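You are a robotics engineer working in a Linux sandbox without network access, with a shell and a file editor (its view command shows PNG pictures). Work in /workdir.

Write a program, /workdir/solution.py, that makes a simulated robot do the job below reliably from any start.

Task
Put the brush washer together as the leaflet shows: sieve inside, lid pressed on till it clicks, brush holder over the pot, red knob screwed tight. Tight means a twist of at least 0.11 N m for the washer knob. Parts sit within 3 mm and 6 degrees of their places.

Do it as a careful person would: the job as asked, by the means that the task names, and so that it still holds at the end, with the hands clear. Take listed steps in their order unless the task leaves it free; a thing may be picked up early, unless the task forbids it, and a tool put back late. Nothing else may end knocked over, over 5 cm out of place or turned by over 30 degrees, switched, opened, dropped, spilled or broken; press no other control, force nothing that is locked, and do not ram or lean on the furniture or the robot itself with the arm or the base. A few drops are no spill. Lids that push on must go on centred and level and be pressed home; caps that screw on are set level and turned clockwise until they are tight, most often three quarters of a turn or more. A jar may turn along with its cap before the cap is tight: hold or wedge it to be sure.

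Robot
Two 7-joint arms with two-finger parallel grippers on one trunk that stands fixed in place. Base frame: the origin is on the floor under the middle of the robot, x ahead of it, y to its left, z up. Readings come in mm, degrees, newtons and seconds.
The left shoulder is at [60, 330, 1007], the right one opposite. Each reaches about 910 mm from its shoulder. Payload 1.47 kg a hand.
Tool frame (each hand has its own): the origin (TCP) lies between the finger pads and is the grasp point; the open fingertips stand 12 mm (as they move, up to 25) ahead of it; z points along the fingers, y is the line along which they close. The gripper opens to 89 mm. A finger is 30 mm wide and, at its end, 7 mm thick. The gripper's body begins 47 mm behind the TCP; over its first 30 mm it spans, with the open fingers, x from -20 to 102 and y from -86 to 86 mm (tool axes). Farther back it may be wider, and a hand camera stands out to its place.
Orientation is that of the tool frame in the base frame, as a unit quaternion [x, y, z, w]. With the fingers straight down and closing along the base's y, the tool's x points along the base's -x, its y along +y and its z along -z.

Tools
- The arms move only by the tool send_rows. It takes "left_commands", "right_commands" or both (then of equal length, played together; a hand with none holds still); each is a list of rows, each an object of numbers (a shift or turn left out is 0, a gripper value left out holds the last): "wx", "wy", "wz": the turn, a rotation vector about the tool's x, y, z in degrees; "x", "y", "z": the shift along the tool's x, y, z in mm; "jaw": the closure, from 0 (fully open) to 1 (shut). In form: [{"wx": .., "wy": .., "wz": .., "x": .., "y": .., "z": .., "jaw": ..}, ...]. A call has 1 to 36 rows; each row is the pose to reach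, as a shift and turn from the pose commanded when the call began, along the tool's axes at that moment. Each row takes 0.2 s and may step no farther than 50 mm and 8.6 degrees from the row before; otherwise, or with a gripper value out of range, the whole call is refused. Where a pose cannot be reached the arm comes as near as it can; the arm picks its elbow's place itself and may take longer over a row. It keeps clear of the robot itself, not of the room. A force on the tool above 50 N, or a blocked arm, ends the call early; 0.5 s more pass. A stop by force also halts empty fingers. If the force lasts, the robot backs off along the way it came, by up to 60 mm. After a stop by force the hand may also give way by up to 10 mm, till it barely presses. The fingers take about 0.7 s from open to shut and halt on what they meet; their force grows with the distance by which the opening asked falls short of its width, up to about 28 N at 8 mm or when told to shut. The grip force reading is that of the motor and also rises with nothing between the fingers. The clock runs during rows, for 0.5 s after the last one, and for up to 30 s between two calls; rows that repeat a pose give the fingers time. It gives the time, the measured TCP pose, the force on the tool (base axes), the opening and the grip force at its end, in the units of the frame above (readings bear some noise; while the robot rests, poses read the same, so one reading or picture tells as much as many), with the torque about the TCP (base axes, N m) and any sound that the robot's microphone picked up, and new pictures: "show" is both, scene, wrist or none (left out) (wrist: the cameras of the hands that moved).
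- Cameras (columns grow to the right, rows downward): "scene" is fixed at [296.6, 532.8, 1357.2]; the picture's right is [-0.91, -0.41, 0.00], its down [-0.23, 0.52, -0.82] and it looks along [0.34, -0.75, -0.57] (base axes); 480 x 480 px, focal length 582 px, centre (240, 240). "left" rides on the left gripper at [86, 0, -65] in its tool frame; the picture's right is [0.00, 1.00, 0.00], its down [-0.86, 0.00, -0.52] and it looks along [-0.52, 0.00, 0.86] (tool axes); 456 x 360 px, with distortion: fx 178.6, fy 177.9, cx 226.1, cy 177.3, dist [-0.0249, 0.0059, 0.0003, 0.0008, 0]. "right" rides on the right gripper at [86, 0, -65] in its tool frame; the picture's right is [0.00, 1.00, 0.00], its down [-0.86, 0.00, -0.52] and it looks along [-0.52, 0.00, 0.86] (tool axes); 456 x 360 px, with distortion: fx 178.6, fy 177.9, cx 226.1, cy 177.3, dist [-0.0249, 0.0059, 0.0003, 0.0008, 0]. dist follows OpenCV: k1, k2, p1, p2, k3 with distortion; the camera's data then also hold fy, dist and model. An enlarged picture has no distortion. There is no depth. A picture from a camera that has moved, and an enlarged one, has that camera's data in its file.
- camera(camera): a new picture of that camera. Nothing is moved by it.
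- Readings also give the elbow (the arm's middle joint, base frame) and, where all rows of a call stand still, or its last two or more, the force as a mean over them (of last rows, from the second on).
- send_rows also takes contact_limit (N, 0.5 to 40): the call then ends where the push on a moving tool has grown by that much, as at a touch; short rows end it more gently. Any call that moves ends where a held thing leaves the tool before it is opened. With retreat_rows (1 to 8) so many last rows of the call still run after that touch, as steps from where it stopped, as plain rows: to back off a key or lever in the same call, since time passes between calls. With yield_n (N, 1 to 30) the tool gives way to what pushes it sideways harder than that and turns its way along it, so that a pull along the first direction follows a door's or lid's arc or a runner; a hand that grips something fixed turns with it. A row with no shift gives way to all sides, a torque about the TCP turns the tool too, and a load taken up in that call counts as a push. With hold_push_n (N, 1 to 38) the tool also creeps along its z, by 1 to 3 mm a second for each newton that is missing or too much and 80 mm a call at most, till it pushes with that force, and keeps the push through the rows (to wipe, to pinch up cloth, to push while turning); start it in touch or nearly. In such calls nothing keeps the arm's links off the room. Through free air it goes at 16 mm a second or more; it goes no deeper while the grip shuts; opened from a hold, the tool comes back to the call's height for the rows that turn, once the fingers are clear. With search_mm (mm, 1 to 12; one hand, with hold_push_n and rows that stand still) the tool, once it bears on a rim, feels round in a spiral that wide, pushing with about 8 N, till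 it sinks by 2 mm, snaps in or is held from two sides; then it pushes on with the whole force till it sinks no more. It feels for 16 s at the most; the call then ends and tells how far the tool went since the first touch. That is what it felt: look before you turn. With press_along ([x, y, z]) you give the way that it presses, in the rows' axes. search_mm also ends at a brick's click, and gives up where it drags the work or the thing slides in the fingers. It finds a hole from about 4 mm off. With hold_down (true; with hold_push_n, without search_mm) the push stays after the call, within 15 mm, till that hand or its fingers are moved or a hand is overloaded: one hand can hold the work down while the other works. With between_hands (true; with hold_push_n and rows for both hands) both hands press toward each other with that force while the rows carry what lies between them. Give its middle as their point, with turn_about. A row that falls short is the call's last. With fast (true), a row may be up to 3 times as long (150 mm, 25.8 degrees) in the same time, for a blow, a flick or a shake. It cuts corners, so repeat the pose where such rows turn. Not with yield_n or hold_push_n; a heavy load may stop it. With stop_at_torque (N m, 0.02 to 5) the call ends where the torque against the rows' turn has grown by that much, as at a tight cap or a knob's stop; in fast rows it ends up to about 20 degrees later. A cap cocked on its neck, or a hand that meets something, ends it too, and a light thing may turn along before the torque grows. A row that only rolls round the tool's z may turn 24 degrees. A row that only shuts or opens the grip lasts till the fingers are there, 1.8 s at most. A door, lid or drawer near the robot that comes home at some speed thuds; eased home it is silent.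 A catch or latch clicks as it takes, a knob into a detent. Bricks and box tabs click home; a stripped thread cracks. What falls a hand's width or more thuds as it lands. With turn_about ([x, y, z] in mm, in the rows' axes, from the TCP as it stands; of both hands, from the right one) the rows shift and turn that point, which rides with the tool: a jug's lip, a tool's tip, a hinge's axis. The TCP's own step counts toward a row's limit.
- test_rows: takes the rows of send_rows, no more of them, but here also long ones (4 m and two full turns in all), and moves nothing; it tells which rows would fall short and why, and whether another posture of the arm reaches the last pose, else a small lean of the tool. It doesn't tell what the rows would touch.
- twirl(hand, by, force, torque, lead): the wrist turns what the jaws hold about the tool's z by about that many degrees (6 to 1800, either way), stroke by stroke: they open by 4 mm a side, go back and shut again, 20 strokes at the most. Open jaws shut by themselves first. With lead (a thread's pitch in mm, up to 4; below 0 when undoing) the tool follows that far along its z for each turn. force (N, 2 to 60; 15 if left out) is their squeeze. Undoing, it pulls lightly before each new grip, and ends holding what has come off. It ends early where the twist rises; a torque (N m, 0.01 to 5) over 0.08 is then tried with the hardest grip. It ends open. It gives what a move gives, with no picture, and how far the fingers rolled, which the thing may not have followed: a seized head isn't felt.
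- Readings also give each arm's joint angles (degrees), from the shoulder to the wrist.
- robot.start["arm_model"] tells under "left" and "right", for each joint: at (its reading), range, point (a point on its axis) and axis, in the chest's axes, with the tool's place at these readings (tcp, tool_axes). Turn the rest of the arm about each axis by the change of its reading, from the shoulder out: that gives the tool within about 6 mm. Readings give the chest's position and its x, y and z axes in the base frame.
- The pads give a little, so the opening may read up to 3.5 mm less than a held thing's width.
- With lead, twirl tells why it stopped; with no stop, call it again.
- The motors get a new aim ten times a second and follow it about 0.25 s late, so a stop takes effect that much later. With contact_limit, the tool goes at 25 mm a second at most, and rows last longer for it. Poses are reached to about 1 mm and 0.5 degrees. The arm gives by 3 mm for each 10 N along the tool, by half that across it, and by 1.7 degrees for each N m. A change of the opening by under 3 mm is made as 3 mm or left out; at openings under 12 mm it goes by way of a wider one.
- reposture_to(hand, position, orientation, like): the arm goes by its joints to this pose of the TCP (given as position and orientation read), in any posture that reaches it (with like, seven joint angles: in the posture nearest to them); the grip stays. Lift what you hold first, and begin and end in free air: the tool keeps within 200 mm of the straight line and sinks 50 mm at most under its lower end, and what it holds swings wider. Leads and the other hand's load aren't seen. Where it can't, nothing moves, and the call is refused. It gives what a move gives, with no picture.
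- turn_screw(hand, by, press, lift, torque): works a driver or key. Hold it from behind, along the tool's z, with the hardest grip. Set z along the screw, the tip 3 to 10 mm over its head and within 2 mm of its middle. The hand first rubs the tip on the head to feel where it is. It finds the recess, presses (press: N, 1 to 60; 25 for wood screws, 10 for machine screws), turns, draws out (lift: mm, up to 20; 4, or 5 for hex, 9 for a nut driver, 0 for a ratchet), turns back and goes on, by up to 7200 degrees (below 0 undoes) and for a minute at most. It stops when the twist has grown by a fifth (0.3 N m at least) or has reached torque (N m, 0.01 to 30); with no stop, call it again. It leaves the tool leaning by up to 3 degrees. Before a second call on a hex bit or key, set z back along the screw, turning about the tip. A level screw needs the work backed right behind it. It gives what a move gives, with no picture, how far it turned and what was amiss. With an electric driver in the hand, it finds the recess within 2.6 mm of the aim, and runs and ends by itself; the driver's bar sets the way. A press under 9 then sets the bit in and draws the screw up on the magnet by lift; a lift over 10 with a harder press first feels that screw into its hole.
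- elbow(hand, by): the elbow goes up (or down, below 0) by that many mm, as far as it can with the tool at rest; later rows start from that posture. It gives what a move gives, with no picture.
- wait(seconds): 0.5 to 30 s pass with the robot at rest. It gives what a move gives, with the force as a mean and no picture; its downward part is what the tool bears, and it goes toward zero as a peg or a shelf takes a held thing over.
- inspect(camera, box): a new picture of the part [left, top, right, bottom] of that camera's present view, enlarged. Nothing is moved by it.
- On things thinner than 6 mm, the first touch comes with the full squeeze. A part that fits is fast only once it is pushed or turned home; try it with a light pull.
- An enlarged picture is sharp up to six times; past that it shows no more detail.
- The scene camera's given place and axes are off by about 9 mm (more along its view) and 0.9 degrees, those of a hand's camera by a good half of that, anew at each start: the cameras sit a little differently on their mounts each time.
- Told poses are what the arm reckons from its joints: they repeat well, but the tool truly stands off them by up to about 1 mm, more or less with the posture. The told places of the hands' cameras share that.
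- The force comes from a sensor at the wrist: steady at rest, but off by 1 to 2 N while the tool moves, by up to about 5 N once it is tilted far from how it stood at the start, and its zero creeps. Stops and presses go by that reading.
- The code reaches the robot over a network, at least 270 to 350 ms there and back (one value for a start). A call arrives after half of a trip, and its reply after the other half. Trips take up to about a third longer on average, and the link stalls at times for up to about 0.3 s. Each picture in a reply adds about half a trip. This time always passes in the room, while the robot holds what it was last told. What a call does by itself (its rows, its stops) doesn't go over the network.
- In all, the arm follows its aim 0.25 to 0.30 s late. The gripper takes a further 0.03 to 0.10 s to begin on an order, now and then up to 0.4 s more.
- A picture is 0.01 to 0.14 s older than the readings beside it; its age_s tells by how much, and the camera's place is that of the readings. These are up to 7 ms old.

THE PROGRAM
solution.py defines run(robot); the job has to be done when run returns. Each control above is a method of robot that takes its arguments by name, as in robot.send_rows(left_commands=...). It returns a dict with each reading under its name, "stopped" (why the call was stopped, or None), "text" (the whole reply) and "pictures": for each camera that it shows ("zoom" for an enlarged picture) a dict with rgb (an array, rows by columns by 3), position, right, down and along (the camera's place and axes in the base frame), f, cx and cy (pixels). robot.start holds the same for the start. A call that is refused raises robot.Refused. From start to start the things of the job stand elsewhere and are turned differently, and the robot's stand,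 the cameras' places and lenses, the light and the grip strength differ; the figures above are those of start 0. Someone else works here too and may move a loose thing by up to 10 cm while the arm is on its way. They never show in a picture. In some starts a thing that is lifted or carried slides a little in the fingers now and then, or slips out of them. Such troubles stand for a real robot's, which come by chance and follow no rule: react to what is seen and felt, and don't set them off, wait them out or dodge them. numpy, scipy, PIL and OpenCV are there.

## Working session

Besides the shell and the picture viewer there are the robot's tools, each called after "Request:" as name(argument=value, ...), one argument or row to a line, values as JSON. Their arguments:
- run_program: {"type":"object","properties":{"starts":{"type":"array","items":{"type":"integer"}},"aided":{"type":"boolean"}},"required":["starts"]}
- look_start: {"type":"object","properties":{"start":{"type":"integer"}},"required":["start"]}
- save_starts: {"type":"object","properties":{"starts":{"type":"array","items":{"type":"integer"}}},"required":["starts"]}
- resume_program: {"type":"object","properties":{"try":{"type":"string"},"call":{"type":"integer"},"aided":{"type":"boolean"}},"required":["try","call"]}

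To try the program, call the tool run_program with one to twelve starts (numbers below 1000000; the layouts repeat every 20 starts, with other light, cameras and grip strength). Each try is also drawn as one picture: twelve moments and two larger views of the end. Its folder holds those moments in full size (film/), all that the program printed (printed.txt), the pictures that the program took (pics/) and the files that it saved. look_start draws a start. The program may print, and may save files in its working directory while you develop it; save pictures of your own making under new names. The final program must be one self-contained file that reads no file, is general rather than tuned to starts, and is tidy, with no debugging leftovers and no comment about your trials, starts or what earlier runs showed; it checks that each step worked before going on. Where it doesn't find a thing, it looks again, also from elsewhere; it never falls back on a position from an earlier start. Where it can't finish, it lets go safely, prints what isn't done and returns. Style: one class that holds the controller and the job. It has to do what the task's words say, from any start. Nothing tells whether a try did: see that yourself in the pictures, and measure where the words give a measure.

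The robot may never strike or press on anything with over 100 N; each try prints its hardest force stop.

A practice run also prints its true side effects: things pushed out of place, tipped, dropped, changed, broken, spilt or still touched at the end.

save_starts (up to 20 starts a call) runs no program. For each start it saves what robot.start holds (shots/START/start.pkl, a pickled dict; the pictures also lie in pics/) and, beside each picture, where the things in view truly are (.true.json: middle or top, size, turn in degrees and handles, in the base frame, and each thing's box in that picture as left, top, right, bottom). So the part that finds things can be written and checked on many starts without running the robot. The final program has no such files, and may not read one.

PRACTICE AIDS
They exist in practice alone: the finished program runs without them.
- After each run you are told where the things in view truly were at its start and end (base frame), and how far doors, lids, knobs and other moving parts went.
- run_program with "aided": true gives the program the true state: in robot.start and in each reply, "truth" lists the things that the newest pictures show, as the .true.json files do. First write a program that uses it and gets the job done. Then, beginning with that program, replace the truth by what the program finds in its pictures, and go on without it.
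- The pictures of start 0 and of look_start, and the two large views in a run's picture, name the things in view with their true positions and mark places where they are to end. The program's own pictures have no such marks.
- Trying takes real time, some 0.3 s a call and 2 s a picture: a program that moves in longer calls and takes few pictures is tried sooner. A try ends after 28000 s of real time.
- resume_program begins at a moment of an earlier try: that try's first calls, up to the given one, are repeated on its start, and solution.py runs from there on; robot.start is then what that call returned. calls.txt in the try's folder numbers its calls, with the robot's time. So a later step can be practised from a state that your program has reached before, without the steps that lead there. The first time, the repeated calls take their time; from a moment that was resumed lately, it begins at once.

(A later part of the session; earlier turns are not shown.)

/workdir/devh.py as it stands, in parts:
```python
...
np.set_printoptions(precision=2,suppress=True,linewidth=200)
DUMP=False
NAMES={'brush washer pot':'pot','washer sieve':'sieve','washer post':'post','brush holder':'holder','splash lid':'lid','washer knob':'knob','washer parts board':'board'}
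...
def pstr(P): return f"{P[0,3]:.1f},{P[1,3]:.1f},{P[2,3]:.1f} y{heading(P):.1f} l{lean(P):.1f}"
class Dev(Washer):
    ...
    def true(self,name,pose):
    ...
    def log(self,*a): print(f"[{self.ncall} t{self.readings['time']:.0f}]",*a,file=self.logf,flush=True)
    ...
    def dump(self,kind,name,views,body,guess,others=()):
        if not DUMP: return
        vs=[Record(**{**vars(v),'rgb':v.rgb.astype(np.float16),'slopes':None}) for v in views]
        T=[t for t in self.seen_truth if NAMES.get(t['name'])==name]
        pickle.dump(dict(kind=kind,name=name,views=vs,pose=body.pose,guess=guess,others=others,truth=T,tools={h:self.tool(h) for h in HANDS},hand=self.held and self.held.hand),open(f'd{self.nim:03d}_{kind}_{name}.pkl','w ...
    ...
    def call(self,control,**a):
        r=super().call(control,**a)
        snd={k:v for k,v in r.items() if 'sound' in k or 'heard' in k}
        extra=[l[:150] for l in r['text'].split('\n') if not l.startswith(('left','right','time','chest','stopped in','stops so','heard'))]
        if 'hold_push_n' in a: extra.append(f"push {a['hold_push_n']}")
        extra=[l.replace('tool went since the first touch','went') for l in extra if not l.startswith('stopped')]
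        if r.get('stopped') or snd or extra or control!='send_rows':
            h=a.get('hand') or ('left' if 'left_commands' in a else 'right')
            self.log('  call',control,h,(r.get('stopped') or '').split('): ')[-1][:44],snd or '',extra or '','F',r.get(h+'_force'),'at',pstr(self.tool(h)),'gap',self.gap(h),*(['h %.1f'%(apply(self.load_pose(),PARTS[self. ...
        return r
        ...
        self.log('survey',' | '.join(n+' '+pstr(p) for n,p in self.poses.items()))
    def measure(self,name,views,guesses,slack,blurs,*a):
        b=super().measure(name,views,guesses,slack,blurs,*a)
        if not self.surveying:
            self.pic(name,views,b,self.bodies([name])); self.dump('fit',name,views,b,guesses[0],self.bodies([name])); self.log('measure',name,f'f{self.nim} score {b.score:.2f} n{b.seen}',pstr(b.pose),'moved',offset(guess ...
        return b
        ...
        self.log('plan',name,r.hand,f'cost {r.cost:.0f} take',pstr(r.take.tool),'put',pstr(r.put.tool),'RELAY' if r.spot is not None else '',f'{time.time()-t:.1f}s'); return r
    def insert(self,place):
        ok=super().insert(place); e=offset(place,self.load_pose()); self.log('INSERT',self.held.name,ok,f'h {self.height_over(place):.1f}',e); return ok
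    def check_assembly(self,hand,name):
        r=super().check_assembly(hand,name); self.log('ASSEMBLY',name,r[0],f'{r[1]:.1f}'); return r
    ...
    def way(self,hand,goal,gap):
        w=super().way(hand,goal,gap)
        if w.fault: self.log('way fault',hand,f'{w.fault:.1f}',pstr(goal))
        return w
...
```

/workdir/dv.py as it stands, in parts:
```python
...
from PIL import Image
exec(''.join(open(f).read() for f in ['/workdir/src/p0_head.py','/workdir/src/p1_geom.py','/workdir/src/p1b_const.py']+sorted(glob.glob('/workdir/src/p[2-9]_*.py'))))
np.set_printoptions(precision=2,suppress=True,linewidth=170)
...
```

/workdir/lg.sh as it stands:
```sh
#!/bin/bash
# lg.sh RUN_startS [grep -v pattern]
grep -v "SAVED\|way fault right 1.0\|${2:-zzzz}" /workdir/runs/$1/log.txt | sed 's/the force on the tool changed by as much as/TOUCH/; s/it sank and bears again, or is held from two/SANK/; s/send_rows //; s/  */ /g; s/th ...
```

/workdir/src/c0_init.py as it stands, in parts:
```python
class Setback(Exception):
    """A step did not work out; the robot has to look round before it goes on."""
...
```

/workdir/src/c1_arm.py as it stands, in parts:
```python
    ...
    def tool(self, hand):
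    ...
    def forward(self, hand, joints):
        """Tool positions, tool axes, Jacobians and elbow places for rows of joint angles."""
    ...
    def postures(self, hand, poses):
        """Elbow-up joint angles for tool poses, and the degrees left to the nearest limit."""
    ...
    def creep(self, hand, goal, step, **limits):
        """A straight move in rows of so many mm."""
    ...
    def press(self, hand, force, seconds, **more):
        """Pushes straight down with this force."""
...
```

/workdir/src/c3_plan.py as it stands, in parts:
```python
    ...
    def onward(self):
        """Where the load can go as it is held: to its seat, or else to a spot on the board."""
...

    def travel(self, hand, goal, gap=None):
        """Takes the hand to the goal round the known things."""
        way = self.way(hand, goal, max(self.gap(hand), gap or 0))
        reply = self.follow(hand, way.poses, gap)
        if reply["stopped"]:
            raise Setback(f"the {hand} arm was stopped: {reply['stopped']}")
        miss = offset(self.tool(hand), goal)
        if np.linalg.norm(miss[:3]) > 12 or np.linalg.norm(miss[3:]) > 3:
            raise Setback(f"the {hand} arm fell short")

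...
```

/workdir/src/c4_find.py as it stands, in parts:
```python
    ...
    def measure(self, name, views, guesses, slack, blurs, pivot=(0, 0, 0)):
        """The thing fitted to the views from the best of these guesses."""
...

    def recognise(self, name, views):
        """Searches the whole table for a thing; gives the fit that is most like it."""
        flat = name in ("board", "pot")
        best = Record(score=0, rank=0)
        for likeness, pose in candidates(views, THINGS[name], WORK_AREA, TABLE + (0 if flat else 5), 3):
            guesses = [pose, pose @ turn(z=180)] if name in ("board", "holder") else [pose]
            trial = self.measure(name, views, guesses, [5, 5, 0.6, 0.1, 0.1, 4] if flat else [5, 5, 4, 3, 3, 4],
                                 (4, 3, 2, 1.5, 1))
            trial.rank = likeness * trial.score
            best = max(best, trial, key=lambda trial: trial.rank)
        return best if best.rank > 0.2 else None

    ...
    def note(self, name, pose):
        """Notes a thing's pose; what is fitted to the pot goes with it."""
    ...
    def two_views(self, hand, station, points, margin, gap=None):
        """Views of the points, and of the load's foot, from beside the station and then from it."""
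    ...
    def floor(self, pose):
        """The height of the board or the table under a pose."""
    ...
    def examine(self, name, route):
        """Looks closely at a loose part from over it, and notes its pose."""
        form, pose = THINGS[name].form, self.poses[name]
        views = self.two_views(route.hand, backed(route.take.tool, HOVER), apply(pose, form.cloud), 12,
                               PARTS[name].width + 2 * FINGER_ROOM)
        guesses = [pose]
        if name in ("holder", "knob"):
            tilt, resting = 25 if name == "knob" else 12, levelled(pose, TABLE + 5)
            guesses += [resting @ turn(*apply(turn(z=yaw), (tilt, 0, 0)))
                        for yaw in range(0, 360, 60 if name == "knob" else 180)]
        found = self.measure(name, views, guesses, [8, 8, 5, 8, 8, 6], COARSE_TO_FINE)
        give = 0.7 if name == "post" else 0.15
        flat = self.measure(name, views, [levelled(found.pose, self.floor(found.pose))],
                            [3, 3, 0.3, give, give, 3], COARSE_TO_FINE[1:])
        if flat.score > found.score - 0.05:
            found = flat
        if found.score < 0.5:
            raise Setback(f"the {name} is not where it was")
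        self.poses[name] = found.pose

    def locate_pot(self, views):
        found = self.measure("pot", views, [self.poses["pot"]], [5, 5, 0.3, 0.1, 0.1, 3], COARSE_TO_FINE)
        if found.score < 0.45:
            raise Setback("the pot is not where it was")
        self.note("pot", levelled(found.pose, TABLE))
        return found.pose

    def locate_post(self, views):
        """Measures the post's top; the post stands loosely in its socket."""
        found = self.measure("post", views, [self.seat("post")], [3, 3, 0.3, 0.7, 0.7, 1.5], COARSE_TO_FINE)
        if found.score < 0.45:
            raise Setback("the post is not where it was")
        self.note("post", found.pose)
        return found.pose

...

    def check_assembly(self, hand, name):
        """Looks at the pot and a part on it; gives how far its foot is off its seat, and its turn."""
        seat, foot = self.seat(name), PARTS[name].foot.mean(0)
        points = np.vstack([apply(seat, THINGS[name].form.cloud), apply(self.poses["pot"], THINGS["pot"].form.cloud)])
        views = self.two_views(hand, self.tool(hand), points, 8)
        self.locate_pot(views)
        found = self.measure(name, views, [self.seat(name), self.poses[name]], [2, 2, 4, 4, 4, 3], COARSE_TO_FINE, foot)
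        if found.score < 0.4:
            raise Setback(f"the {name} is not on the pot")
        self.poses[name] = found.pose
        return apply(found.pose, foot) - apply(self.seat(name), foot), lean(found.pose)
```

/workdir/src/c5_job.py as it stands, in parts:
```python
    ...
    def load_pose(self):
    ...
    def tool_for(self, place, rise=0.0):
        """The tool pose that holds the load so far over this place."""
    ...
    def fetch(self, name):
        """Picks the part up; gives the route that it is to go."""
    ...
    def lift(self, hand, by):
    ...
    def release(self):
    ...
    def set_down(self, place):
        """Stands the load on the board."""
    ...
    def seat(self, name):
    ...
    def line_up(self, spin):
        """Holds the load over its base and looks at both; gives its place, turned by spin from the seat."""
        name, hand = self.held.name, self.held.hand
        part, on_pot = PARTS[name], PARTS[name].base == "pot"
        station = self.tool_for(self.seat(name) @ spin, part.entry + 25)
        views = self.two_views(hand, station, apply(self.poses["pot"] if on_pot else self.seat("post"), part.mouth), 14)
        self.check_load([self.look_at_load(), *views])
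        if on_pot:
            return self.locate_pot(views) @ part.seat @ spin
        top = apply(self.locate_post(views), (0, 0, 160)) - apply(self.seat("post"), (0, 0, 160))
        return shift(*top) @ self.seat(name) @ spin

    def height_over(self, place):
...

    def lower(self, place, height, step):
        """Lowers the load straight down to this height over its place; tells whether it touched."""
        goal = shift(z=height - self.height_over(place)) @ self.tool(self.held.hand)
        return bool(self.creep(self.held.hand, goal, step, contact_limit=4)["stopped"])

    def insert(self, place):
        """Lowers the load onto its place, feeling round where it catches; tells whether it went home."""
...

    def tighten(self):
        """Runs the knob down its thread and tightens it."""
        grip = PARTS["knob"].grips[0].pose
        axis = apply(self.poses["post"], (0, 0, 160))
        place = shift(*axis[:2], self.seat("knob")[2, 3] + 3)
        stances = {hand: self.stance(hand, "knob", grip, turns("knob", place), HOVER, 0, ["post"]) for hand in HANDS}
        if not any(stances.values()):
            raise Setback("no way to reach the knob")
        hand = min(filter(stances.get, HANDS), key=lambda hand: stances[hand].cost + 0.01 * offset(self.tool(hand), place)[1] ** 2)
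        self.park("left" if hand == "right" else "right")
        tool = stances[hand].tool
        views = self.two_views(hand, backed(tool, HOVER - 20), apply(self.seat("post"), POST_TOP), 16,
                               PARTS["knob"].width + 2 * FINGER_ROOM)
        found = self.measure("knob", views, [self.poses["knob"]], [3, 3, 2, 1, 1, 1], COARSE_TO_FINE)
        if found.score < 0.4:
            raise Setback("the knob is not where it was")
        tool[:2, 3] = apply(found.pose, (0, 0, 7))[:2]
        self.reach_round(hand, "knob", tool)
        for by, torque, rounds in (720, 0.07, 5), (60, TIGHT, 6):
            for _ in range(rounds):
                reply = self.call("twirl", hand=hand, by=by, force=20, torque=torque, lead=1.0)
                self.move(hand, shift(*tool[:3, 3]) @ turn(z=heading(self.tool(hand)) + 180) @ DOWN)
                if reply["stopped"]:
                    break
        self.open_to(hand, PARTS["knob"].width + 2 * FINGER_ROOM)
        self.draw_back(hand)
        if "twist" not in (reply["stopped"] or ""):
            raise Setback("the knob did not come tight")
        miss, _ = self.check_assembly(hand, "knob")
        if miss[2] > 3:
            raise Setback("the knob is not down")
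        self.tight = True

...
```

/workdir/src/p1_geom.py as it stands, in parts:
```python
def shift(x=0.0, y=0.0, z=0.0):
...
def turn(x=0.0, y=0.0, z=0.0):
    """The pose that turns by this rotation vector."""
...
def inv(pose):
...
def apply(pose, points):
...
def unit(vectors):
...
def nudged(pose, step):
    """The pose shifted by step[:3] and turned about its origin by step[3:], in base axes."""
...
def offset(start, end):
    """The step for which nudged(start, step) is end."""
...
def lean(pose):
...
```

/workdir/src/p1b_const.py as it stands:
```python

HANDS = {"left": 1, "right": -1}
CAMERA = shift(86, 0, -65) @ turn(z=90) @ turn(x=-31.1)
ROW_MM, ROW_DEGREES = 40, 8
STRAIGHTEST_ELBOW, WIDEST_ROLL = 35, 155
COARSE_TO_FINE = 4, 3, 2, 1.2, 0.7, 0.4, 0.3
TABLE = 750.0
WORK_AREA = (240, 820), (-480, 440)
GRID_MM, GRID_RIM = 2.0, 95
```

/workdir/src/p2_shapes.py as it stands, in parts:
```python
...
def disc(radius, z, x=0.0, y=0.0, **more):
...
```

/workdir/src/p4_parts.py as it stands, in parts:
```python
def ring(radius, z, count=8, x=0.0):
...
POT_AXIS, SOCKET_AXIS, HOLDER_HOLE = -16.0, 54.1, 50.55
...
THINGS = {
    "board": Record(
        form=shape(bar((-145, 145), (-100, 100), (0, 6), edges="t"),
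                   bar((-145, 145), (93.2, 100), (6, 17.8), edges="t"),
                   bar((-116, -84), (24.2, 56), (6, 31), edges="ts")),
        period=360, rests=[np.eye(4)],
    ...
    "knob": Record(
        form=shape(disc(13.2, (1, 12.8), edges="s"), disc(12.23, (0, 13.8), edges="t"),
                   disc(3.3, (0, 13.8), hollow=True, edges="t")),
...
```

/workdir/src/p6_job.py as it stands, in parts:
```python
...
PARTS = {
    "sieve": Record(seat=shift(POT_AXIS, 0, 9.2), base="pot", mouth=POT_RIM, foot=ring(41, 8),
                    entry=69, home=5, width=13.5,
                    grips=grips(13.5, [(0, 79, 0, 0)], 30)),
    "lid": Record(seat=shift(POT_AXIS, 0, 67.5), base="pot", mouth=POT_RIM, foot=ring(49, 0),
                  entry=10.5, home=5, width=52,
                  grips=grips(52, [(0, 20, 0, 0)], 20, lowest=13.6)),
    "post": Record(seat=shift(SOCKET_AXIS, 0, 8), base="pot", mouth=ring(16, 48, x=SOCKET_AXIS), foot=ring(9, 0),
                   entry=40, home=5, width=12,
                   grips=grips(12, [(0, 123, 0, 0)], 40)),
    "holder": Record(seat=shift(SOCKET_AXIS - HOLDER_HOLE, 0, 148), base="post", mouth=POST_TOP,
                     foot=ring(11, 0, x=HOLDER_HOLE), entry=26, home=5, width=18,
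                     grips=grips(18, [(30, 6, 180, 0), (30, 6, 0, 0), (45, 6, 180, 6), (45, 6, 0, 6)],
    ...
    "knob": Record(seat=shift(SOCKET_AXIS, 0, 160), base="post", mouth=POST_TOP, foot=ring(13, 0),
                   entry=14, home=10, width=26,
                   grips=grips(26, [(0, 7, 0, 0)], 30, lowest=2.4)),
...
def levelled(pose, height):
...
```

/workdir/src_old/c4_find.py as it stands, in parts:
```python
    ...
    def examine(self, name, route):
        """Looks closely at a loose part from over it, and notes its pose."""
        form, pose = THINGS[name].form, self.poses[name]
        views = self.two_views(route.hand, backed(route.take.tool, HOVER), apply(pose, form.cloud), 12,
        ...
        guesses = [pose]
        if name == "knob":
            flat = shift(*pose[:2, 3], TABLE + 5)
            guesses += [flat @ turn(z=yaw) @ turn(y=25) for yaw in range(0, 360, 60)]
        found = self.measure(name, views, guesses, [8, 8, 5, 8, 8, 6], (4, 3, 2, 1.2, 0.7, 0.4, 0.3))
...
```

View /workdir/v/a.png

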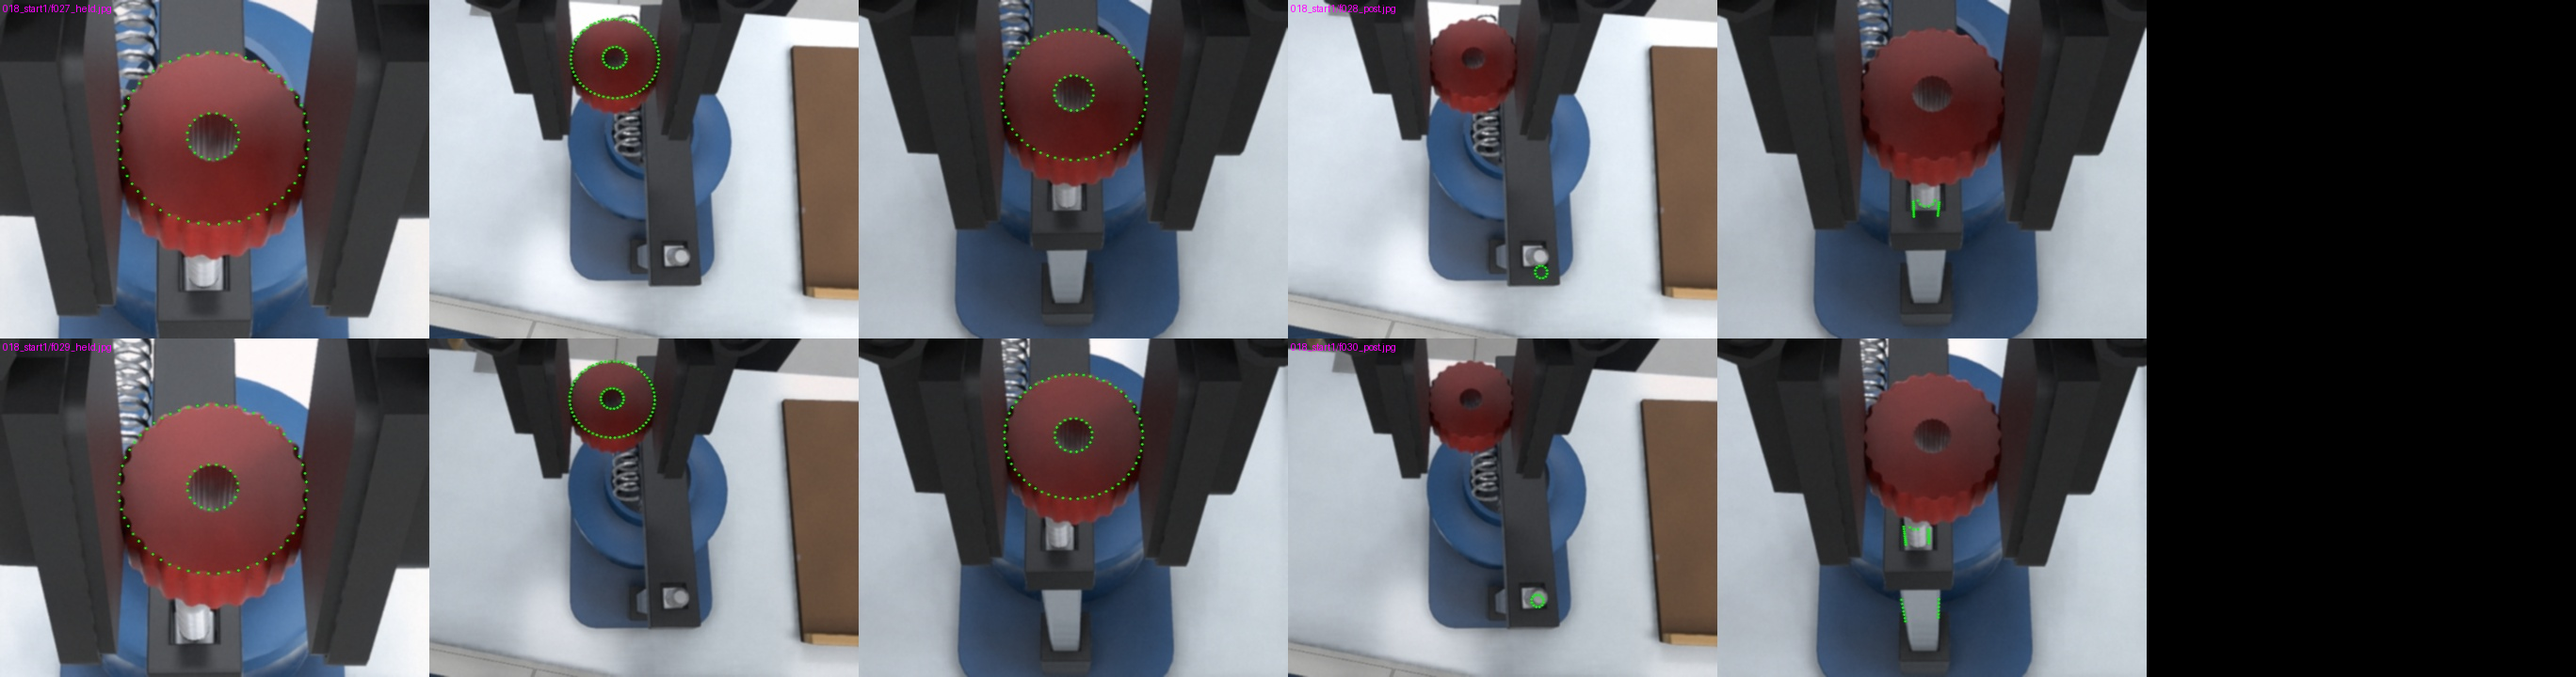

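```bash
cd /workdir && python3 - <<'EOF'
def sub(f,a,b,n=1):
    s=open(f).read(); assert a in s,(f,a); open(f,'w').write(s.replace(a,b,n))
F='src/c4_find.py'
sub(F,'''    def recognise(''','''    def pinpoint(self, name, views, guesses, slack, pivot=(0, 0, 0)):
        """A fine fit, begun again from poses round the first guess if it leaves edges unexplained."""
        trials = [self.measure(name, views, guesses, slack, blurs, pivot) for blurs in (BLURS, BLURS[3:])]
        if max(trial.score for trial in trials) < 0.72:
            steps = [(3.5 * x, 3.5 * y, 0, 0, 0, 0) for x, y, _ in ring(1, 0, 6)]
            steps += [(0, 0, 0, 0, 0, yaw) for yaw in (-4, 4) if name in ("pot", "holder")]
            starts = [nudged(guesses[0], np.array(step)) for step in steps]
            trials.append(self.measure(name, views, starts, slack, BLURS[2:], pivot))
        return max(trials, key=lambda trial: trial.score)

    def recognise(''')
sub(F,'found = self.measure(name, views, guesses, [8, 8, 5, 8, 8, 6], COARSE_TO_FINE)','found = self.measure(name, views, guesses, [8, 8, 5, 8, 8, 6], BLURS)')
sub(F,'''        flat = self.measure(name, views, [levelled(found.pose, self.floor(found.pose))],
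                            [3, 3, 0.3, give, give, 3], COARSE_TO_FINE[1:])''','''        flat = self.pinpoint(name, views, [levelled(found.pose, self.floor(found.pose))],
                             [3, 3, 0.3, give, give, 3])''')
sub(F,'self.measure("pot", views, [self.poses["pot"]], [5, 5, 0.3, 0.1, 0.1, 3], COARSE_TO_FINE)','self.pinpoint("pot", views, [self.poses["pot"]], [5, 5, 0.3, 0.1, 0.1, 3])')
sub(F,'''        if found.score < 0.45:
            raise Setback("the pot is''','''        if found.score < 0.55:
            raise Setback("the pot is''')
sub(F,'self.measure("post", views, [self.seat("post")], [3, 3, 0.3, 0.7, 0.7, 1.5], COARSE_TO_FINE)','self.pinpoint("post", views, [self.poses["post"]], [2, 2, 0.3, 0.7, 0.7, 1.5])')
s=open(F).read(); s=s[:s.index('    def check_assembly')]+'''    def check_assembly(self, hand, name):
        """Looks at the pot and a part on it; gives how far its foot is off its seat, and its lean."""
        foot = PARTS[name].foot.mean(0)
        points = np.vstack([apply(self.poses[each], THINGS[each].form.cloud) for each in ("pot", name)])
        views = self.two_views(hand, self.tool(hand), points, 8)
        self.locate_pot(views)
        found = self.pinpoint(name, views, [self.poses[name]], [2, 2, 3, 3, 3, 3], foot)
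        if found.score < 0.4:
            return np.full(3, np.inf), np.inf
        self.poses[name] = found.pose
        return apply(found.pose, foot) - apply(self.seat(name), foot), lean(found.pose)

'''
open(F,'w').write(s)
sub('src/p1b_const.py','COARSE_TO_FINE =','BLURS =')
F='src/c5_job.py'
sub(F,'self.measure("knob", views, [self.poses["knob"]], [3, 3, 2, 1, 1, 1], COARSE_TO_FINE)','self.pinpoint("knob", views, [self.poses["knob"]], [3, 3, 2, 1, 1, 1])')
sub(F,'''        views = self.two_views(hand, station, apply(self.poses["pot"] if''','''        if name == "knob":
            station = shift(*-20 * unit(station[:2, 0])) @ station
        views = self.two_views(hand, station, apply(self.poses["pot"] if''')
s=open(F).read(); i=s.index('    def lower('); j=s.index('    def tighten(')
s=s[:i]+'''    def touch_down(self, place):
        """Lowers the load toward its place until it bears on something."""
        hand, part = self.held.hand, PARTS[self.held.name]
        self.creep(hand, self.tool_for(place, part.entry + 12), 10, contact_limit=8)
        self.creep(hand, self.tool_for(place, part.entry + 6), 3, contact_limit=6)
        if not self.creep(hand, self.tool_for(place, -8), 1.2, contact_limit=4)["stopped"]:
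            raise Setback(f"nothing takes the {self.held.name}")

    def slide_home(self, place):
        """Feels round where the load has caught; tells whether it is home."""
        hand, home = self.held.hand, PARTS[self.held.name].home
        if self.height_over(place) > home:
            self.press(hand, 8, 0.4, search_mm=3.5)
        return self.height_over(place) <= home

    def snap_home(self, place, feel):
        """Presses the lid, harder once it is over the rim; tells whether it clicked."""
        hand, sounds = self.held.hand, len(self.sounds)
        if feel:
            self.slide_home(place)
        for force in 12, 24, 38:
            if force < 30 or self.height_over(place) <= PARTS["lid"].home:
                self.press(hand, force, 3)
            if "snap" in " ".join(self.sounds[sounds:]):
                break
        self.press(hand, 1, 2)
        return "snap" in " ".join(self.sounds[sounds:])

    def fit_load(self, spin):
        """Puts the load into its seat and lets go."""
        name, hand = self.held.name, self.held.hand
        part, foot = PARTS[name], PARTS[name].foot.mean(0)
        for attempt in range(5):
            place = self.line_up(spin)
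            self.touch_down(place)
            home = self.snap_home(place, attempt > 0) if name == "lid" else self.slide_home(place)
            if name == "lid":
                self.note("pot", shift(*(self.load_pose() - place)[:2, 3] * home) @ self.poses["pot"])
            if home:
                break
            self.lift(hand, part.entry + 15 - self.height_over(place))
        else:
            raise Setback(f"the {name} won't go in")
        self.release()
        self.poses[name] = self.seat(name) @ spin @ part.resting
        self.fitted.append(name)

    def install(self, name):
        """Takes a part from where it lies to its seat, and checks it there."""
        for _ in range(4):
            route = self.onward() if self.held else self.fetch(name)
            if route.spot is None:
                break
            self.set_down(route.put.place)
        else:
            raise Setback(f"the {name} can't be brought to the pot")
        self.fit_load(inv(self.seat(name)) @ route.put.place)
        miss, tilt = self.check_assembly(route.hand, name)
        if np.linalg.norm(miss[:2]) > 6 or abs(miss[2]) > PARTS[name].home + 2 or tilt > 12:
            self.fitted.remove(name)
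            raise Setback(f"the {name} does not sit right")

'''+s[j:]
s=s.replace('''        if miss[2] > 3:''','''        if miss[2] > 4:''')
open(F,'w').write(s)
F='src/p6_job.py'
sub(F,'entry=69, home=5,','entry=69, home=5, resting=np.eye(4),')
sub(F,'entry=10.5, home=5,','entry=10.5, home=5, resting=np.eye(4),')
sub(F,'entry=40, home=5,','entry=40, home=5, resting=np.eye(4),')
sub(F,'entry=26, home=5,','entry=26, home=5, resting=shift(HOLDER_HOLE) @ turn(y=-6.5) @ shift(-HOLDER_HOLE, 0, 0.5),')
sub(F,'entry=14, home=10,','entry=14, home=10, resting=shift(z=6),')
sub('src/p4_parts.py','disc(12.23, (0, 13.8)','disc(12.6, (0, 13.8)')
F='src/c3_plan.py'
sub(F,'''        way = self.way(hand, goal, max(''','''        self.raise_elbow(hand)
        way = self.way(hand, goal, max(''')
sub(F,'''    def travel(''','''    def raise_elbow(self, hand):
        """Brings the elbow back up where it has sagged, so that the arm keeps the planned reach."""
        joints = self.postures(hand, self.tool(hand))[0]
        sag = self.forward(hand, joints)[3][0, 2] - self.readings[hand + "_elbow"][2]
        if sag > 60:
            self.call("elbow", hand=hand, by=float(sag))

    def travel(''')
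s=open('devh.py').read()
s=s.replace('''    def measure(self,name,views,guesses,slack,blurs,*a):
        b=super().measure(name,views,guesses,slack,blurs,*a)
        if not self.surveying:
''','''    def measure(self,*a):
        b=super().measure(*a)
        if not self.surveying and not getattr(self,'pinning',0): self.report('measure',a[0],a[1],a[2],b)
        return b
    def pinpoint(self,*a):
        self.pinning=1
        try: b=super().pinpoint(*a)
        finally: self.pinning=0
        self.report('pin',a[0],a[1],a[2],b); return b
    def report(self,kind,name,views,guesses,b):
        if 1:
''').replace("self.log('measure',name,f'f{self.nim} score {b.score:.2f} n{b.seen}',pstr(b.pose),'moved',offset(guesses[0],b.pose),self.true(name,b.pose))","self.log(kind,name,f'f{self.nim} score {b.score:.2f} n{b.seen}',pstr(b.pose),'moved',offset(guesses[0],b.pose).round(1),self.true(name,b.pose))")
s=s.replace("""    def insert(self,place):
        ok=super().insert(place); e=offset(place,self.load_pose()); self.log('INSERT',self.held.name,ok,f'h {self.height_over(place):.1f}',e); return ok
""","""    def slide_home(self,place):
        ok=super().slide_home(place); e=offset(place,self.load_pose()); self.log('INSERT',self.held.name,ok,f'h {self.height_over(place):.1f}',e); return ok
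    def snap_home(self,place,*a):
        ok=super().snap_home(place,*a); e=offset(place,self.load_pose()); self.log('SNAP',self.held.name,ok,f'h {self.height_over(place):.1f}',e); return ok
""").replace("if w.fault:","if w.fault>5.5:").replace("DUMP=False","DUMP=True").replace("if not DUMP: return","if not DUMP or name not in('knob','holder','post'): return")
s=s.replace("""        if 'hold_push_n' in a:""","""        if control=='elbow': extra.append(f"by {a['by']:.0f} -> {r[a['hand']+'_elbow']} {r[a['hand']+'_joint angles']}")
        if 'hold_push_n' in a:""")
open('devh.py','w').write(s)
EOF
python3 -c "
exec(open('dv.py').read())
print(apply(PARTS['holder'].resting,[(0,0,0),(50,0,0)]))"; ./mk.sh devh.py e5.py; df -h . | tail -1
```

```text
[[ 0.27  0.   -5.23]
 [49.95  0.    0.43]]
/dev/vda        252G  2.1G   80G   3% /
```

Request:
run_program(
  starts=[3,6,8,17,15],
  aided=true,
)

```text
start 3: the program ran to its end; ended at 247 s after 128 calls; force stops 0; side effects: none; picture: runs/019_start3/film.png
truly, at the start (base frame, mm): brush washer pot middle [487.0, -266.0, 789.0], turned -81.0 degrees; washer sieve middle [508.0, 49.0, 800.0], turned -87.0 degrees; washer post middle [506.0, 137.0, 839.0], turned -87.0 degrees; brush holder middle [404.0, 98.0, 762.0], turned 89.0 degrees; splash lid middle [440.0, -58.0, 770.0], turned -87.0 degrees; washer knob middle [535.0, -62.0, 763.0], turned -87.0 degrees; washer parts board middle [471.0, 36.0, 765.0], turned -87.0 degrees; brush washer leaflet middle [711.0, -247.0, 883.0], turned -90.0 degrees; wide 26 mm flat paintbrush middle [644.0, 130.0, 756.0], turned 87.0 degrees
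truly, at the end (base frame, mm): brush washer pot middle [485.0, -266.0, 789.0], turned -83.0 degrees; washer sieve middle [483.0, -250.0, 803.0], turned 35.0 degrees; washer post middle [492.0, -320.0, 841.0], turned -173.0 degrees; brush holder middle [404.0, 98.0, 762.0], turned 89.0 degrees; splash lid middle [483.0, -251.0, 832.0], turned -112.0 degrees; washer knob middle [535.0, -62.0, 763.0], turned -87.0 degrees; jar lid middle [660.0, 625.0, 809.0], turned -16.0 degrees; ochre paint jar middle [660.0, 625.0, 781.0], turned -16.0 degrees
truly, parts that move: water mister trigger turns from 0 (shut) to 20 (open) degrees: -0 at the start, -0 to -0 on the way, -0 at the end
Looking again: the fingers missed the holder.
Looking again: the right arm fell short.
Looking again: the right arm fell short.
Looking again: the right arm fell short.
Looking again: the right arm fell short.
Looking again: the right arm fell short.
Looking again: the right arm fell short.
Looking again: the right arm fell short.
Looking again: the right arm fell short.
Looking again: the right arm fell short.
Looking again: the right arm fell short.
Looking again: the right arm fell short.

start 6: the program ran to its end; ended at 197 s after 91 calls; force stops 0; side effects: none; picture: runs/019_start6/film.png
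truly, at the start (base frame, mm): brush washer pot middle [572.0, -243.0, 789.0], turned -167.0 degrees; washer sieve middle [609.0, 37.0, 800.0], turned -90.0 degrees; washer post middle [610.0, 125.0, 839.0], turned -90.0 degrees; brush holder middle [483.0, 168.0, 762.0], turned -112.0 degrees; splash lid middle [482.0, -91.0, 769.0], turned 166.0 degrees; washer knob middle [613.0, -35.0, 763.0], turned 115.0 degrees; washer parts board middle [571.0, 25.0, 765.0], turned -90.0 degrees; wide 26 mm flat paintbrush middle [744.0, 130.0, 756.0], turned 87.0 degrees; 6 mm round paintbrush middle [793.0, 155.0, 754.0], turned 89.0 degrees
truly, at the end (base frame, mm): brush washer pot middle [572.0, -243.0, 789.0], turned -167.0 degrees; washer sieve middle [646.0, -124.0, 790.0], turned 132.0 degrees; washer post middle [610.0, 125.0, 839.0], turned -90.0 degrees; brush holder middle [483.0, 168.0, 762.0], turned -112.0 degrees; splash lid middle [482.0, -91.0, 769.0], turned 166.0 degrees; washer knob middle [613.0, -35.0, 763.0], turned 115.0 degrees
truly, parts that move: water mister trigger turns from 0 (shut) to 20 (open) degrees: -0 at the start, -0 to -0 on the way, -0 at the end
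Looking again: the right arm was stopped: stopped in row 8 (right hand): the held thing left the tool; the commanded pose is now the measured one.
Looking again: the sieve, the board or the pot is not to be seen.
Looking again: the sieve, the board or the pot is not to be seen.
Looking again: the sieve, the board or the pot is not to be seen.
Looking again: the sieve, the board or the pot is not to be seen.
Looking again: the sieve, the board or the pot is not to be seen.
Looking again: the sieve, the board or the pot is not to be seen.
Looking again: the sieve, the board or the pot is not to be seen.
Looking again: the sieve, the board or the pot is not to be seen.
Looking again: the sieve, the board or the pot is not to be seen.
Looking again: the sieve, the board or the pot is not to be seen.
Looking again: the sieve, the board or the pot is not to be seen.

start 8: the program ran to its end; ended at 311 s after 154 calls; force stops 0; side effects: bw lid on the floor; picture: runs/019_start8/film.png
truly, at the start (base frame, mm): brush washer pot middle [520.0, -184.0, 789.0], turned -179.0 degrees; washer sieve middle [571.0, 148.0, 800.0], turned -96.0 degrees; washer post middle [582.0, 235.0, 839.0], turned -96.0 degrees; brush holder middle [432.0, 193.0, 761.0], turned -85.0 degrees; splash lid middle [476.0, 4.0, 770.0], turned 87.0 degrees; washer knob middle [584.0, 74.0, 763.0], turned 107.0 degrees; washer parts board middle [532.0, 140.0, 765.0], turned -96.0 degrees; wide 26 mm flat paintbrush middle [694.0, 230.0, 756.0], turned 87.0 degrees; 6 mm round paintbrush middle [743.0, 255.0, 754.0], turned 89.0 degrees; brush washer leaflet middle [771.0, -142.0, 883.0], turned -89.0 degrees
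truly, at the end (base frame, mm): brush washer pot middle [520.0, -184.0, 789.0], turned -179.0 degrees; washer sieve middle [536.0, -183.0, 803.0], turned -110.0 degrees; washer post middle [582.0, 236.0, 839.0], turned -96.0 degrees; brush holder middle [432.0, 193.0, 761.0], turned -85.0 degrees; splash lid middle [705.0, 2569.0, 14.0], turned 105.0 degrees; washer knob middle [584.0, 74.0, 763.0], turned 107.0 degrees
truly, parts that move: water mister trigger turns from 0 (shut) to 20 (open) degrees: -0 at the start, -0 to -0 on the way, -0 at the end
Looking again: the lid has shifted in the fingers.
Looking again: the lid has shifted in the fingers.
Looking again: the lid has shifted in the fingers.
Looking again: the lid has shifted in the fingers.
Looking again: the lid has shifted in the fingers.
Looking again: the lid has shifted in the fingers.
Looking again: the right arm was stopped: stopped in row 9 (right hand): the held thing left the tool; the commanded pose is now the measured one.
Looking again: the lid, the board or the pot is not to be seen.
Looking again: the lid, the board or the pot is not to be seen.
Looking again: the lid, the board or the pot is not to be seen.
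Looking again: the lid, the board or the pot is not to be seen.
Looking again: the lid, the board or the pot is not to be seen.

start 17: the program ran to its end; ended at 506 s after 169 calls; force stops 0; side effects: none; picture: runs/019_start17/film.png
truly, at the start (base frame, mm): brush washer pot middle [638.0, -140.0, 789.0], turned 122.0 degrees; washer sieve middle [674.0, 133.0, 800.0], turned -94.0 degrees; washer post middle [681.0, 220.0, 839.0], turned -94.0 degrees; brush holder middle [539.0, 217.0, 762.0], turned 81.0 degrees; splash lid middle [594.0, 34.0, 770.0], turned -94.0 degrees; washer knob middle [690.0, -6.0, 763.0], turned 67.0 degrees; washer parts board middle [635.0, 123.0, 765.0], turned -94.0 degrees; wide 26 mm flat paintbrush middle [794.0, 230.0, 756.0], turned 87.0 degrees; 6 mm round paintbrush middle [843.0, 255.0, 754.0], turned 89.0 degrees
truly, at the end (base frame, mm): brush washer pot middle [639.0, -140.0, 789.0], turned 122.0 degrees; washer sieve middle [648.0, -154.0, 803.0], turned -32.0 degrees; washer post middle [610.0, -95.0, 841.0], turned -58.0 degrees; brush holder middle [641.0, -136.0, 903.0], turned 120.0 degrees; splash lid middle [647.0, -154.0, 832.0], turned -107.0 degrees; washer knob middle [611.0, -96.0, 917.0], turned 37.0 degrees
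Looking again: no way to reach the knob.

start 15: the program ran to its end; ended at 456 s after 250 calls; force stops 0; side effects: bw arm is still touched; picture: runs/019_start15/film.png
truly, at the start (base frame, mm): brush washer pot middle [625.0, -274.0, 789.0], turned -60.0 degrees; washer sieve middle [678.0, 42.0, 800.0], turned -90.0 degrees; washer post middle [680.0, 130.0, 839.0], turned -90.0 degrees; brush holder middle [567.0, 138.0, 762.0], turned -170.0 degrees; splash lid middle [552.0, 10.0, 770.0], turned 29.0 degrees; washer knob middle [714.0, 157.0, 763.0], turned -12.0 degrees; washer parts board middle [640.0, 30.0, 765.0], turned -90.0 degrees; wide 26 mm flat paintbrush middle [794.0, 130.0, 756.0], turned 87.0 degrees
truly, at the end (base frame, mm): brush washer pot middle [625.0, -274.0, 789.0], turned -60.0 degrees; washer sieve middle [618.0, -261.0, 803.0], turned -150.0 degrees; washer post middle [652.0, -321.0, 841.0], turned -150.0 degrees; brush holder middle [331.0, -447.0, 1039.0], turned -60.0 degrees; splash lid middle [617.0, -260.0, 832.0], turned -60.0 degrees; washer knob middle [714.0, 157.0, 763.0], turned -12.0 degrees
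Looking again: the post is not where it was.
Looking again: the post is not where it was.
Looking again: the post is not where it was.
Looking again: the post is not where it was.
Looking again: the post is not where it was.
Looking again: the post is not where it was.
Looking again: the post is not where it was.
Looking again: the post is not where it was.
Looking again: the post is not where it was.
Looking again: the post is not where it was.
Looking again: the post is not where it was.
Looking again: the post is not where it was.
```

```bash
cd /workdir; ./lg.sh 019_start3 | sed -n '/plan holder/,$p' | head -16 | cut -c1-210; echo; ./lg.sh 019_start6 | head -12 | cut -c1-210; echo;  ./lg.sh 019_start8 | sed -n '/plan lid/,$p' | grep -v survey | head -20 | cut -c1-210
```

```text
[88 t177] plan holder right cost 7 take 398.1,128.3,781.9 y88.8 l179.8 put 489.2,-300.3,924.8 y-82.7 l180.0 1.9s
[93 t188] measure holder f19 score 0.96 n229 397.4,98.8,757.1 y88.7 l0.3 moved [ 0.3 0.6 1.8 0.3 -3.3 -0.1] ERR [-0.59 0.62 1.1 ] yaw -0.3 tilt 0
[93 t188] pin holder f20 score 0.95 n229 397.3,98.7,756.3 y88.8 l0.0 moved [-0.1 -0.1 0.3 -0. 0. 0. ] ERR [-0.65 0.54 0.32] yaw -0.2 tilt 0
[93 t188] plan holder right cost 5 take 398.0,128.7,783.1 y88.8 l180.0 put 489.2,-300.3,924.8 y-82.7 l180.0 1.4s
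[94 t191] call elbow right ['by 150 -> [341.0, -300.0, 1099.8] [175.4, -71.1, -92.5, 97.8, -71.7, 85.2, 3.3]'] F [-0.1, 0.2, 0.5] at 401.4,121.4,848.4 y88.7 l179.8 gap 42.0
[99 t198] SETBACK the fingers missed the holder joints [175.5, -75.0, -92.6, 98.2, -75.7, 85.3, 5.0] [10.7, -35.9, -26.8, 129.9, -15.3, 83.1, -129.7]
[101 t201] call elbow right ['by 135 -> [329.9, -298.8, 1128.9] [175.5, -65.0, -92.0, 95.5, -65.5, 85.6, 1.9]'] F [-0.2, -0.1, 0.3] at 403.9,121.8,890.7 y87.7 l179.6 gap 42.0
[102 t203] SETBACK the right arm fell short joints [175.5, -62.4, -92.9, 94.9, -62.9, 84.9, 0.9] [10.7, -35.9, -26.8, 129.9, -15.3, 83.1, -129.7]
[104 t206] call elbow right ['by 107 -> [313.0, -298.1, 1159.8] [175.3, -57.8, -93.6, 93.8, -58.4, 84.2, -0.5]'] F [-0.5, 0.5, 0.3] at 405.5,120.6,925.1 y87.2 l179.2 gap 42.0
[105 t208] SETBACK the right arm fell short joints [175.3, -60.1, -89.3, 91.6, -60.5, 89.1, -0.1] [10.7, -35.9, -26.8, 129.9, -15.3, 83.1, -129.7]
[107 t210] call elbow right ['by 105 -> [302.1, -296.0, 1177.0] [175.6, -53.8, -93.5, 90.8, -54.2, 86.0, -2.5]'] F [-0.3, -0.1, 0.8] at 408.7,118.8,957.3 y86.7 l179.2 gap 42.0
[108 t212] SETBACK the right arm fell short joints [175.3, -53.3, -92.7, 89.9, -53.5, 86.8, -3.0] [10.7, -35.9, -26.8, 129.9, -15.3, 83.1, -129.7]
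[110 t214] call elbow right ['by 82 -> [294.1, -296.1, 1188.1] [175.4, -51.2, -93.5, 89.0, -51.5, 86.6, -4.0]'] F [-0.5, 0.2, 0.2] at 411.2,117.5,979.3 y86.5 l178.6 gap 42.0
[111 t217] SETBACK the right arm fell short joints [175.3, -49.2, -94.0, 88.0, -49.6, 86.7, -4.6] [10.7, -35.9, -26.8, 129.9, -15.3, 83.1, -129.7]
[113 t219] call elbow right ['by 73 -> [285.0, -295.1, 1198.8] [175.6, -48.5, -93.6, 86.5, -48.9, 88.0, -5.3]'] F [-0.6, 0.0, 0.5] at 414.1,115.5,1003.2 y85.9 l178.3 gap 42.0
[114 t221] SETBACK the right arm fell short joints [175.4, -47.1, -94.0, 85.5, -47.2, 88.1, -6.0] [10.7, -35.9, -26.8, 129.9, -15.3, 83.1, -129.7]

[10 t6] survey board 567.8,23.9,750.0 y-89.8 l0.0 | pot 573.6,-243.1,750.0 y-166.6 l0.0 | post 608.4,124.7,755.5 y-98.8 l0.8 | sieve 608.8,38.3,755.6 y-0.0 l0.2 | lid 483.3,-90.2,753.8 y-0.2 l5.5 | ho
[10 t6] plan sieve right cost 4 take 608.6,38.3,839.8 y135.0 l179.8 put 589.2,-239.4,843.5 y133.4 l180.0 0.4s
[15 t22] measure sieve f1 score 0.60 n292 609.1,36.7,758.9 y3.7 l0.6 moved [ 0.2 -1.6 3.4 -0.3 -0.4 3.7] ERR [-0.34 -0.1 2.94] yaw 0.0 tilt 0
[15 t22] pin sieve f2 score 0.88 n292 609.3,36.5,756.4 y3.7 l0.3 moved [ 0.2 -0.2 0.4 -0.1 -0.3 -0. ] ERR [ 0.11 -0.38 0.38] yaw -0.0 tilt 0
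[15 t22] plan sieve right cost 3 take 608.9,36.7,840.7 y153.7 l179.7 put 589.2,-239.4,843.5 y133.4 l180.0 1.0s
[21 t36] call right the held thing left the tool; the commanded F [0.1, -0.3, 0.6] at 649.3,-265.5,947.6 y133.6 l179.7 gap 0.0 h 103.9
[21 t36] SETBACK the right arm was stopped: stopped in row 8 (right hand): the held thing left the tool; the commanded pose is now the measured one joints [48.7, 38.3, -59.1, 85.7, 33.7, 75.1, -147.4]
[22 t37] call wait right F [0.1, -0.2, 0.4] at 649.3,-265.4,947.6 y133.6 l179.7 gap 0.0 h 103.9
[29 t46] survey board 565.9,23.1,750.0 y-89.8 l0.0 | pot 573.1,-243.3,750.0 y-166.8 l0.0 | post 608.5,122.9,755.4 y-105.2 l1.2 | lid 482.8,-90.1,753.5 y-0.2 l5.4 | holder 487.1,165.6,754.8 y-111.7 l5.
[29 t46] SETBACK the sieve, the board or the pot is not to be seen joints [68.9, -39.9, -42.0, 121.8, -25.2, 90.0, -140.6] [43.6, -26.7, -22.0, 121.7, -10.0, 83.7, -150.2]
[35 t58] survey board 569.0,23.0,750.0 y-89.8 l0.0 | pot 572.2,-245.3,750.0 y-166.9 l0.0 | post 610.4,125.4,755.1 y-97.2 l0.6 | lid 483.3,-91.3,753.5 y-0.1 l5.5 | holder 487.8,165.2,753.2 y-112.0 l2.8
[35 t58] SETBACK the sieve, the board or the pot is not to be seen joints [87.0, -4.9, -64.2, 100.6, -4.6, 81.6, -151.6] [46.9, 0.6, -22.5, 97.7, 0.2, 81.4, -150.6]

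[38 t76] plan lid right cost 2 take 476.0,4.2,790.7 y164.7 l179.7 put 535.3,-183.9,853.5 y135.4 l180.0 2.7s
[42 t84] measure lid f7 score 0.90 n434 475.6,4.7,756.2 y-0.3 l0.2 moved [-0.4 0.6 1.6 0.1 -0.3 0. ] ERR [-0.49 0.73 0.74] yaw -0.0 tilt 0
[42 t84] pin lid f8 score 0.90 n434 475.5,4.7,756.1 y-0.3 l0.1 moved [-0.1 0.1 0.1 -0.1 -0.1 0. ] ERR [-0.54 0.76 0.62] yaw 0.0 tilt 0
[42 t84] plan lid right cost 2 take 475.4,4.8,792.2 y164.7 l179.9 put 535.3,-183.9,853.5 y135.4 l180.0 3.1s
[52 t103] SETBACK the lid has shifted in the fingers joints [42.2, 10.9, -26.1, 118.4, 5.6, 51.3, -122.5] [12.6, -35.7, -28.0, 129.0, -15.8, 83.8, -129.1]
[53 t105] call wait right F [0.0, -0.1, -0.4] at 535.6,-184.7,889.2 y135.6 l179.4 gap 51.2 h 35.0
[65 t129] SETBACK the lid has shifted in the fingers joints [48.0, 11.9, -32.3, 117.8, 7.6, 52.2, -124.2] [35.4, -26.0, -16.1, 122.1, -6.9, 83.1, -153.3]
[66 t132] call wait right F [0.0, -0.2, -0.5] at 536.0,-184.2,890.0 y135.8 l179.7 gap 51.2 h 35.8
[78 t152] SETBACK the lid has shifted in the fingers joints [50.7, 12.8, -35.3, 117.3, 9.1, 52.7, -125.6] [38.7, 0.9, -14.5, 97.3, 0.4, 81.8, -150.8]
[79 t155] call wait right F [0.1, -0.2, -0.3] at 536.1,-183.5,889.0 y136.1 l179.7 gap 51.2 h 34.8
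[91 t174] SETBACK the lid has shifted in the fingers joints [56.6, 13.3, -41.5, 117.7, 10.8, 52.6, -126.9] [37.6, -12.1, -14.5, 111.0, -3.2, 80.7, -151.1]
[92 t177] call wait right F [0.0, -0.1, -0.3] at 535.3,-183.3,889.9 y136.3 l179.8 gap 51.2 h 35.7
[104 t201] SETBACK the lid has shifted in the fingers joints [65.8, 15.5, -51.5, 118.0, 15.0, 52.8, -129.3] [37.8, -26.0, -17.7, 121.8, -7.9, 83.4, -152.4]
[105 t203] call wait right F [0.0, 0.0, -0.4] at 535.4,-183.9,889.5 y135.6 l179.6 gap 51.2 h 35.3
[117 t224] SETBACK the lid has shifted in the fingers joints [70.4, 17.5, -57.0, 117.6, 18.6, 54.0, -132.4] [40.9, 0.8, -16.8, 97.5, 0.5, 81.6, -150.9]
[118 t227] call wait right F [-0.1, -0.3, -0.3] at 534.6,-184.7,889.7 y136.0 l179.6 gap 51.2 h 35.5
[121 t234] call right the held thing left the tool; the commanded {'heard': 'thud'} F [0.0, 0.0, 0.0] at 449.3,-219.3,1080.1 y175.0 l179.7 gap 0.0 h 225.9
[121 t234] SETBACK the right arm was stopped: stopped in row 9 (right hand): the held thing left the tool; the commanded pose is now the measured one joints [79.2, -25.8, -50.2, 112.8, -19.9, 84.5, -1
[122 t236] call wait right {'heard': 'thud'} F [0.0, 0.0, -0.2] at 449.3,-219.3,1079.9 y175.0 l179.7 gap 0.0 h 225.7
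[128 t242] SETBACK the lid, the board or the pot is not to be seen joints [69.5, -40.5, -42.0, 122.2, -25.8, 90.0, -139.9] [39.8, -26.2, -19.2, 121.9, -8.5, 83.3, -151.5]
```

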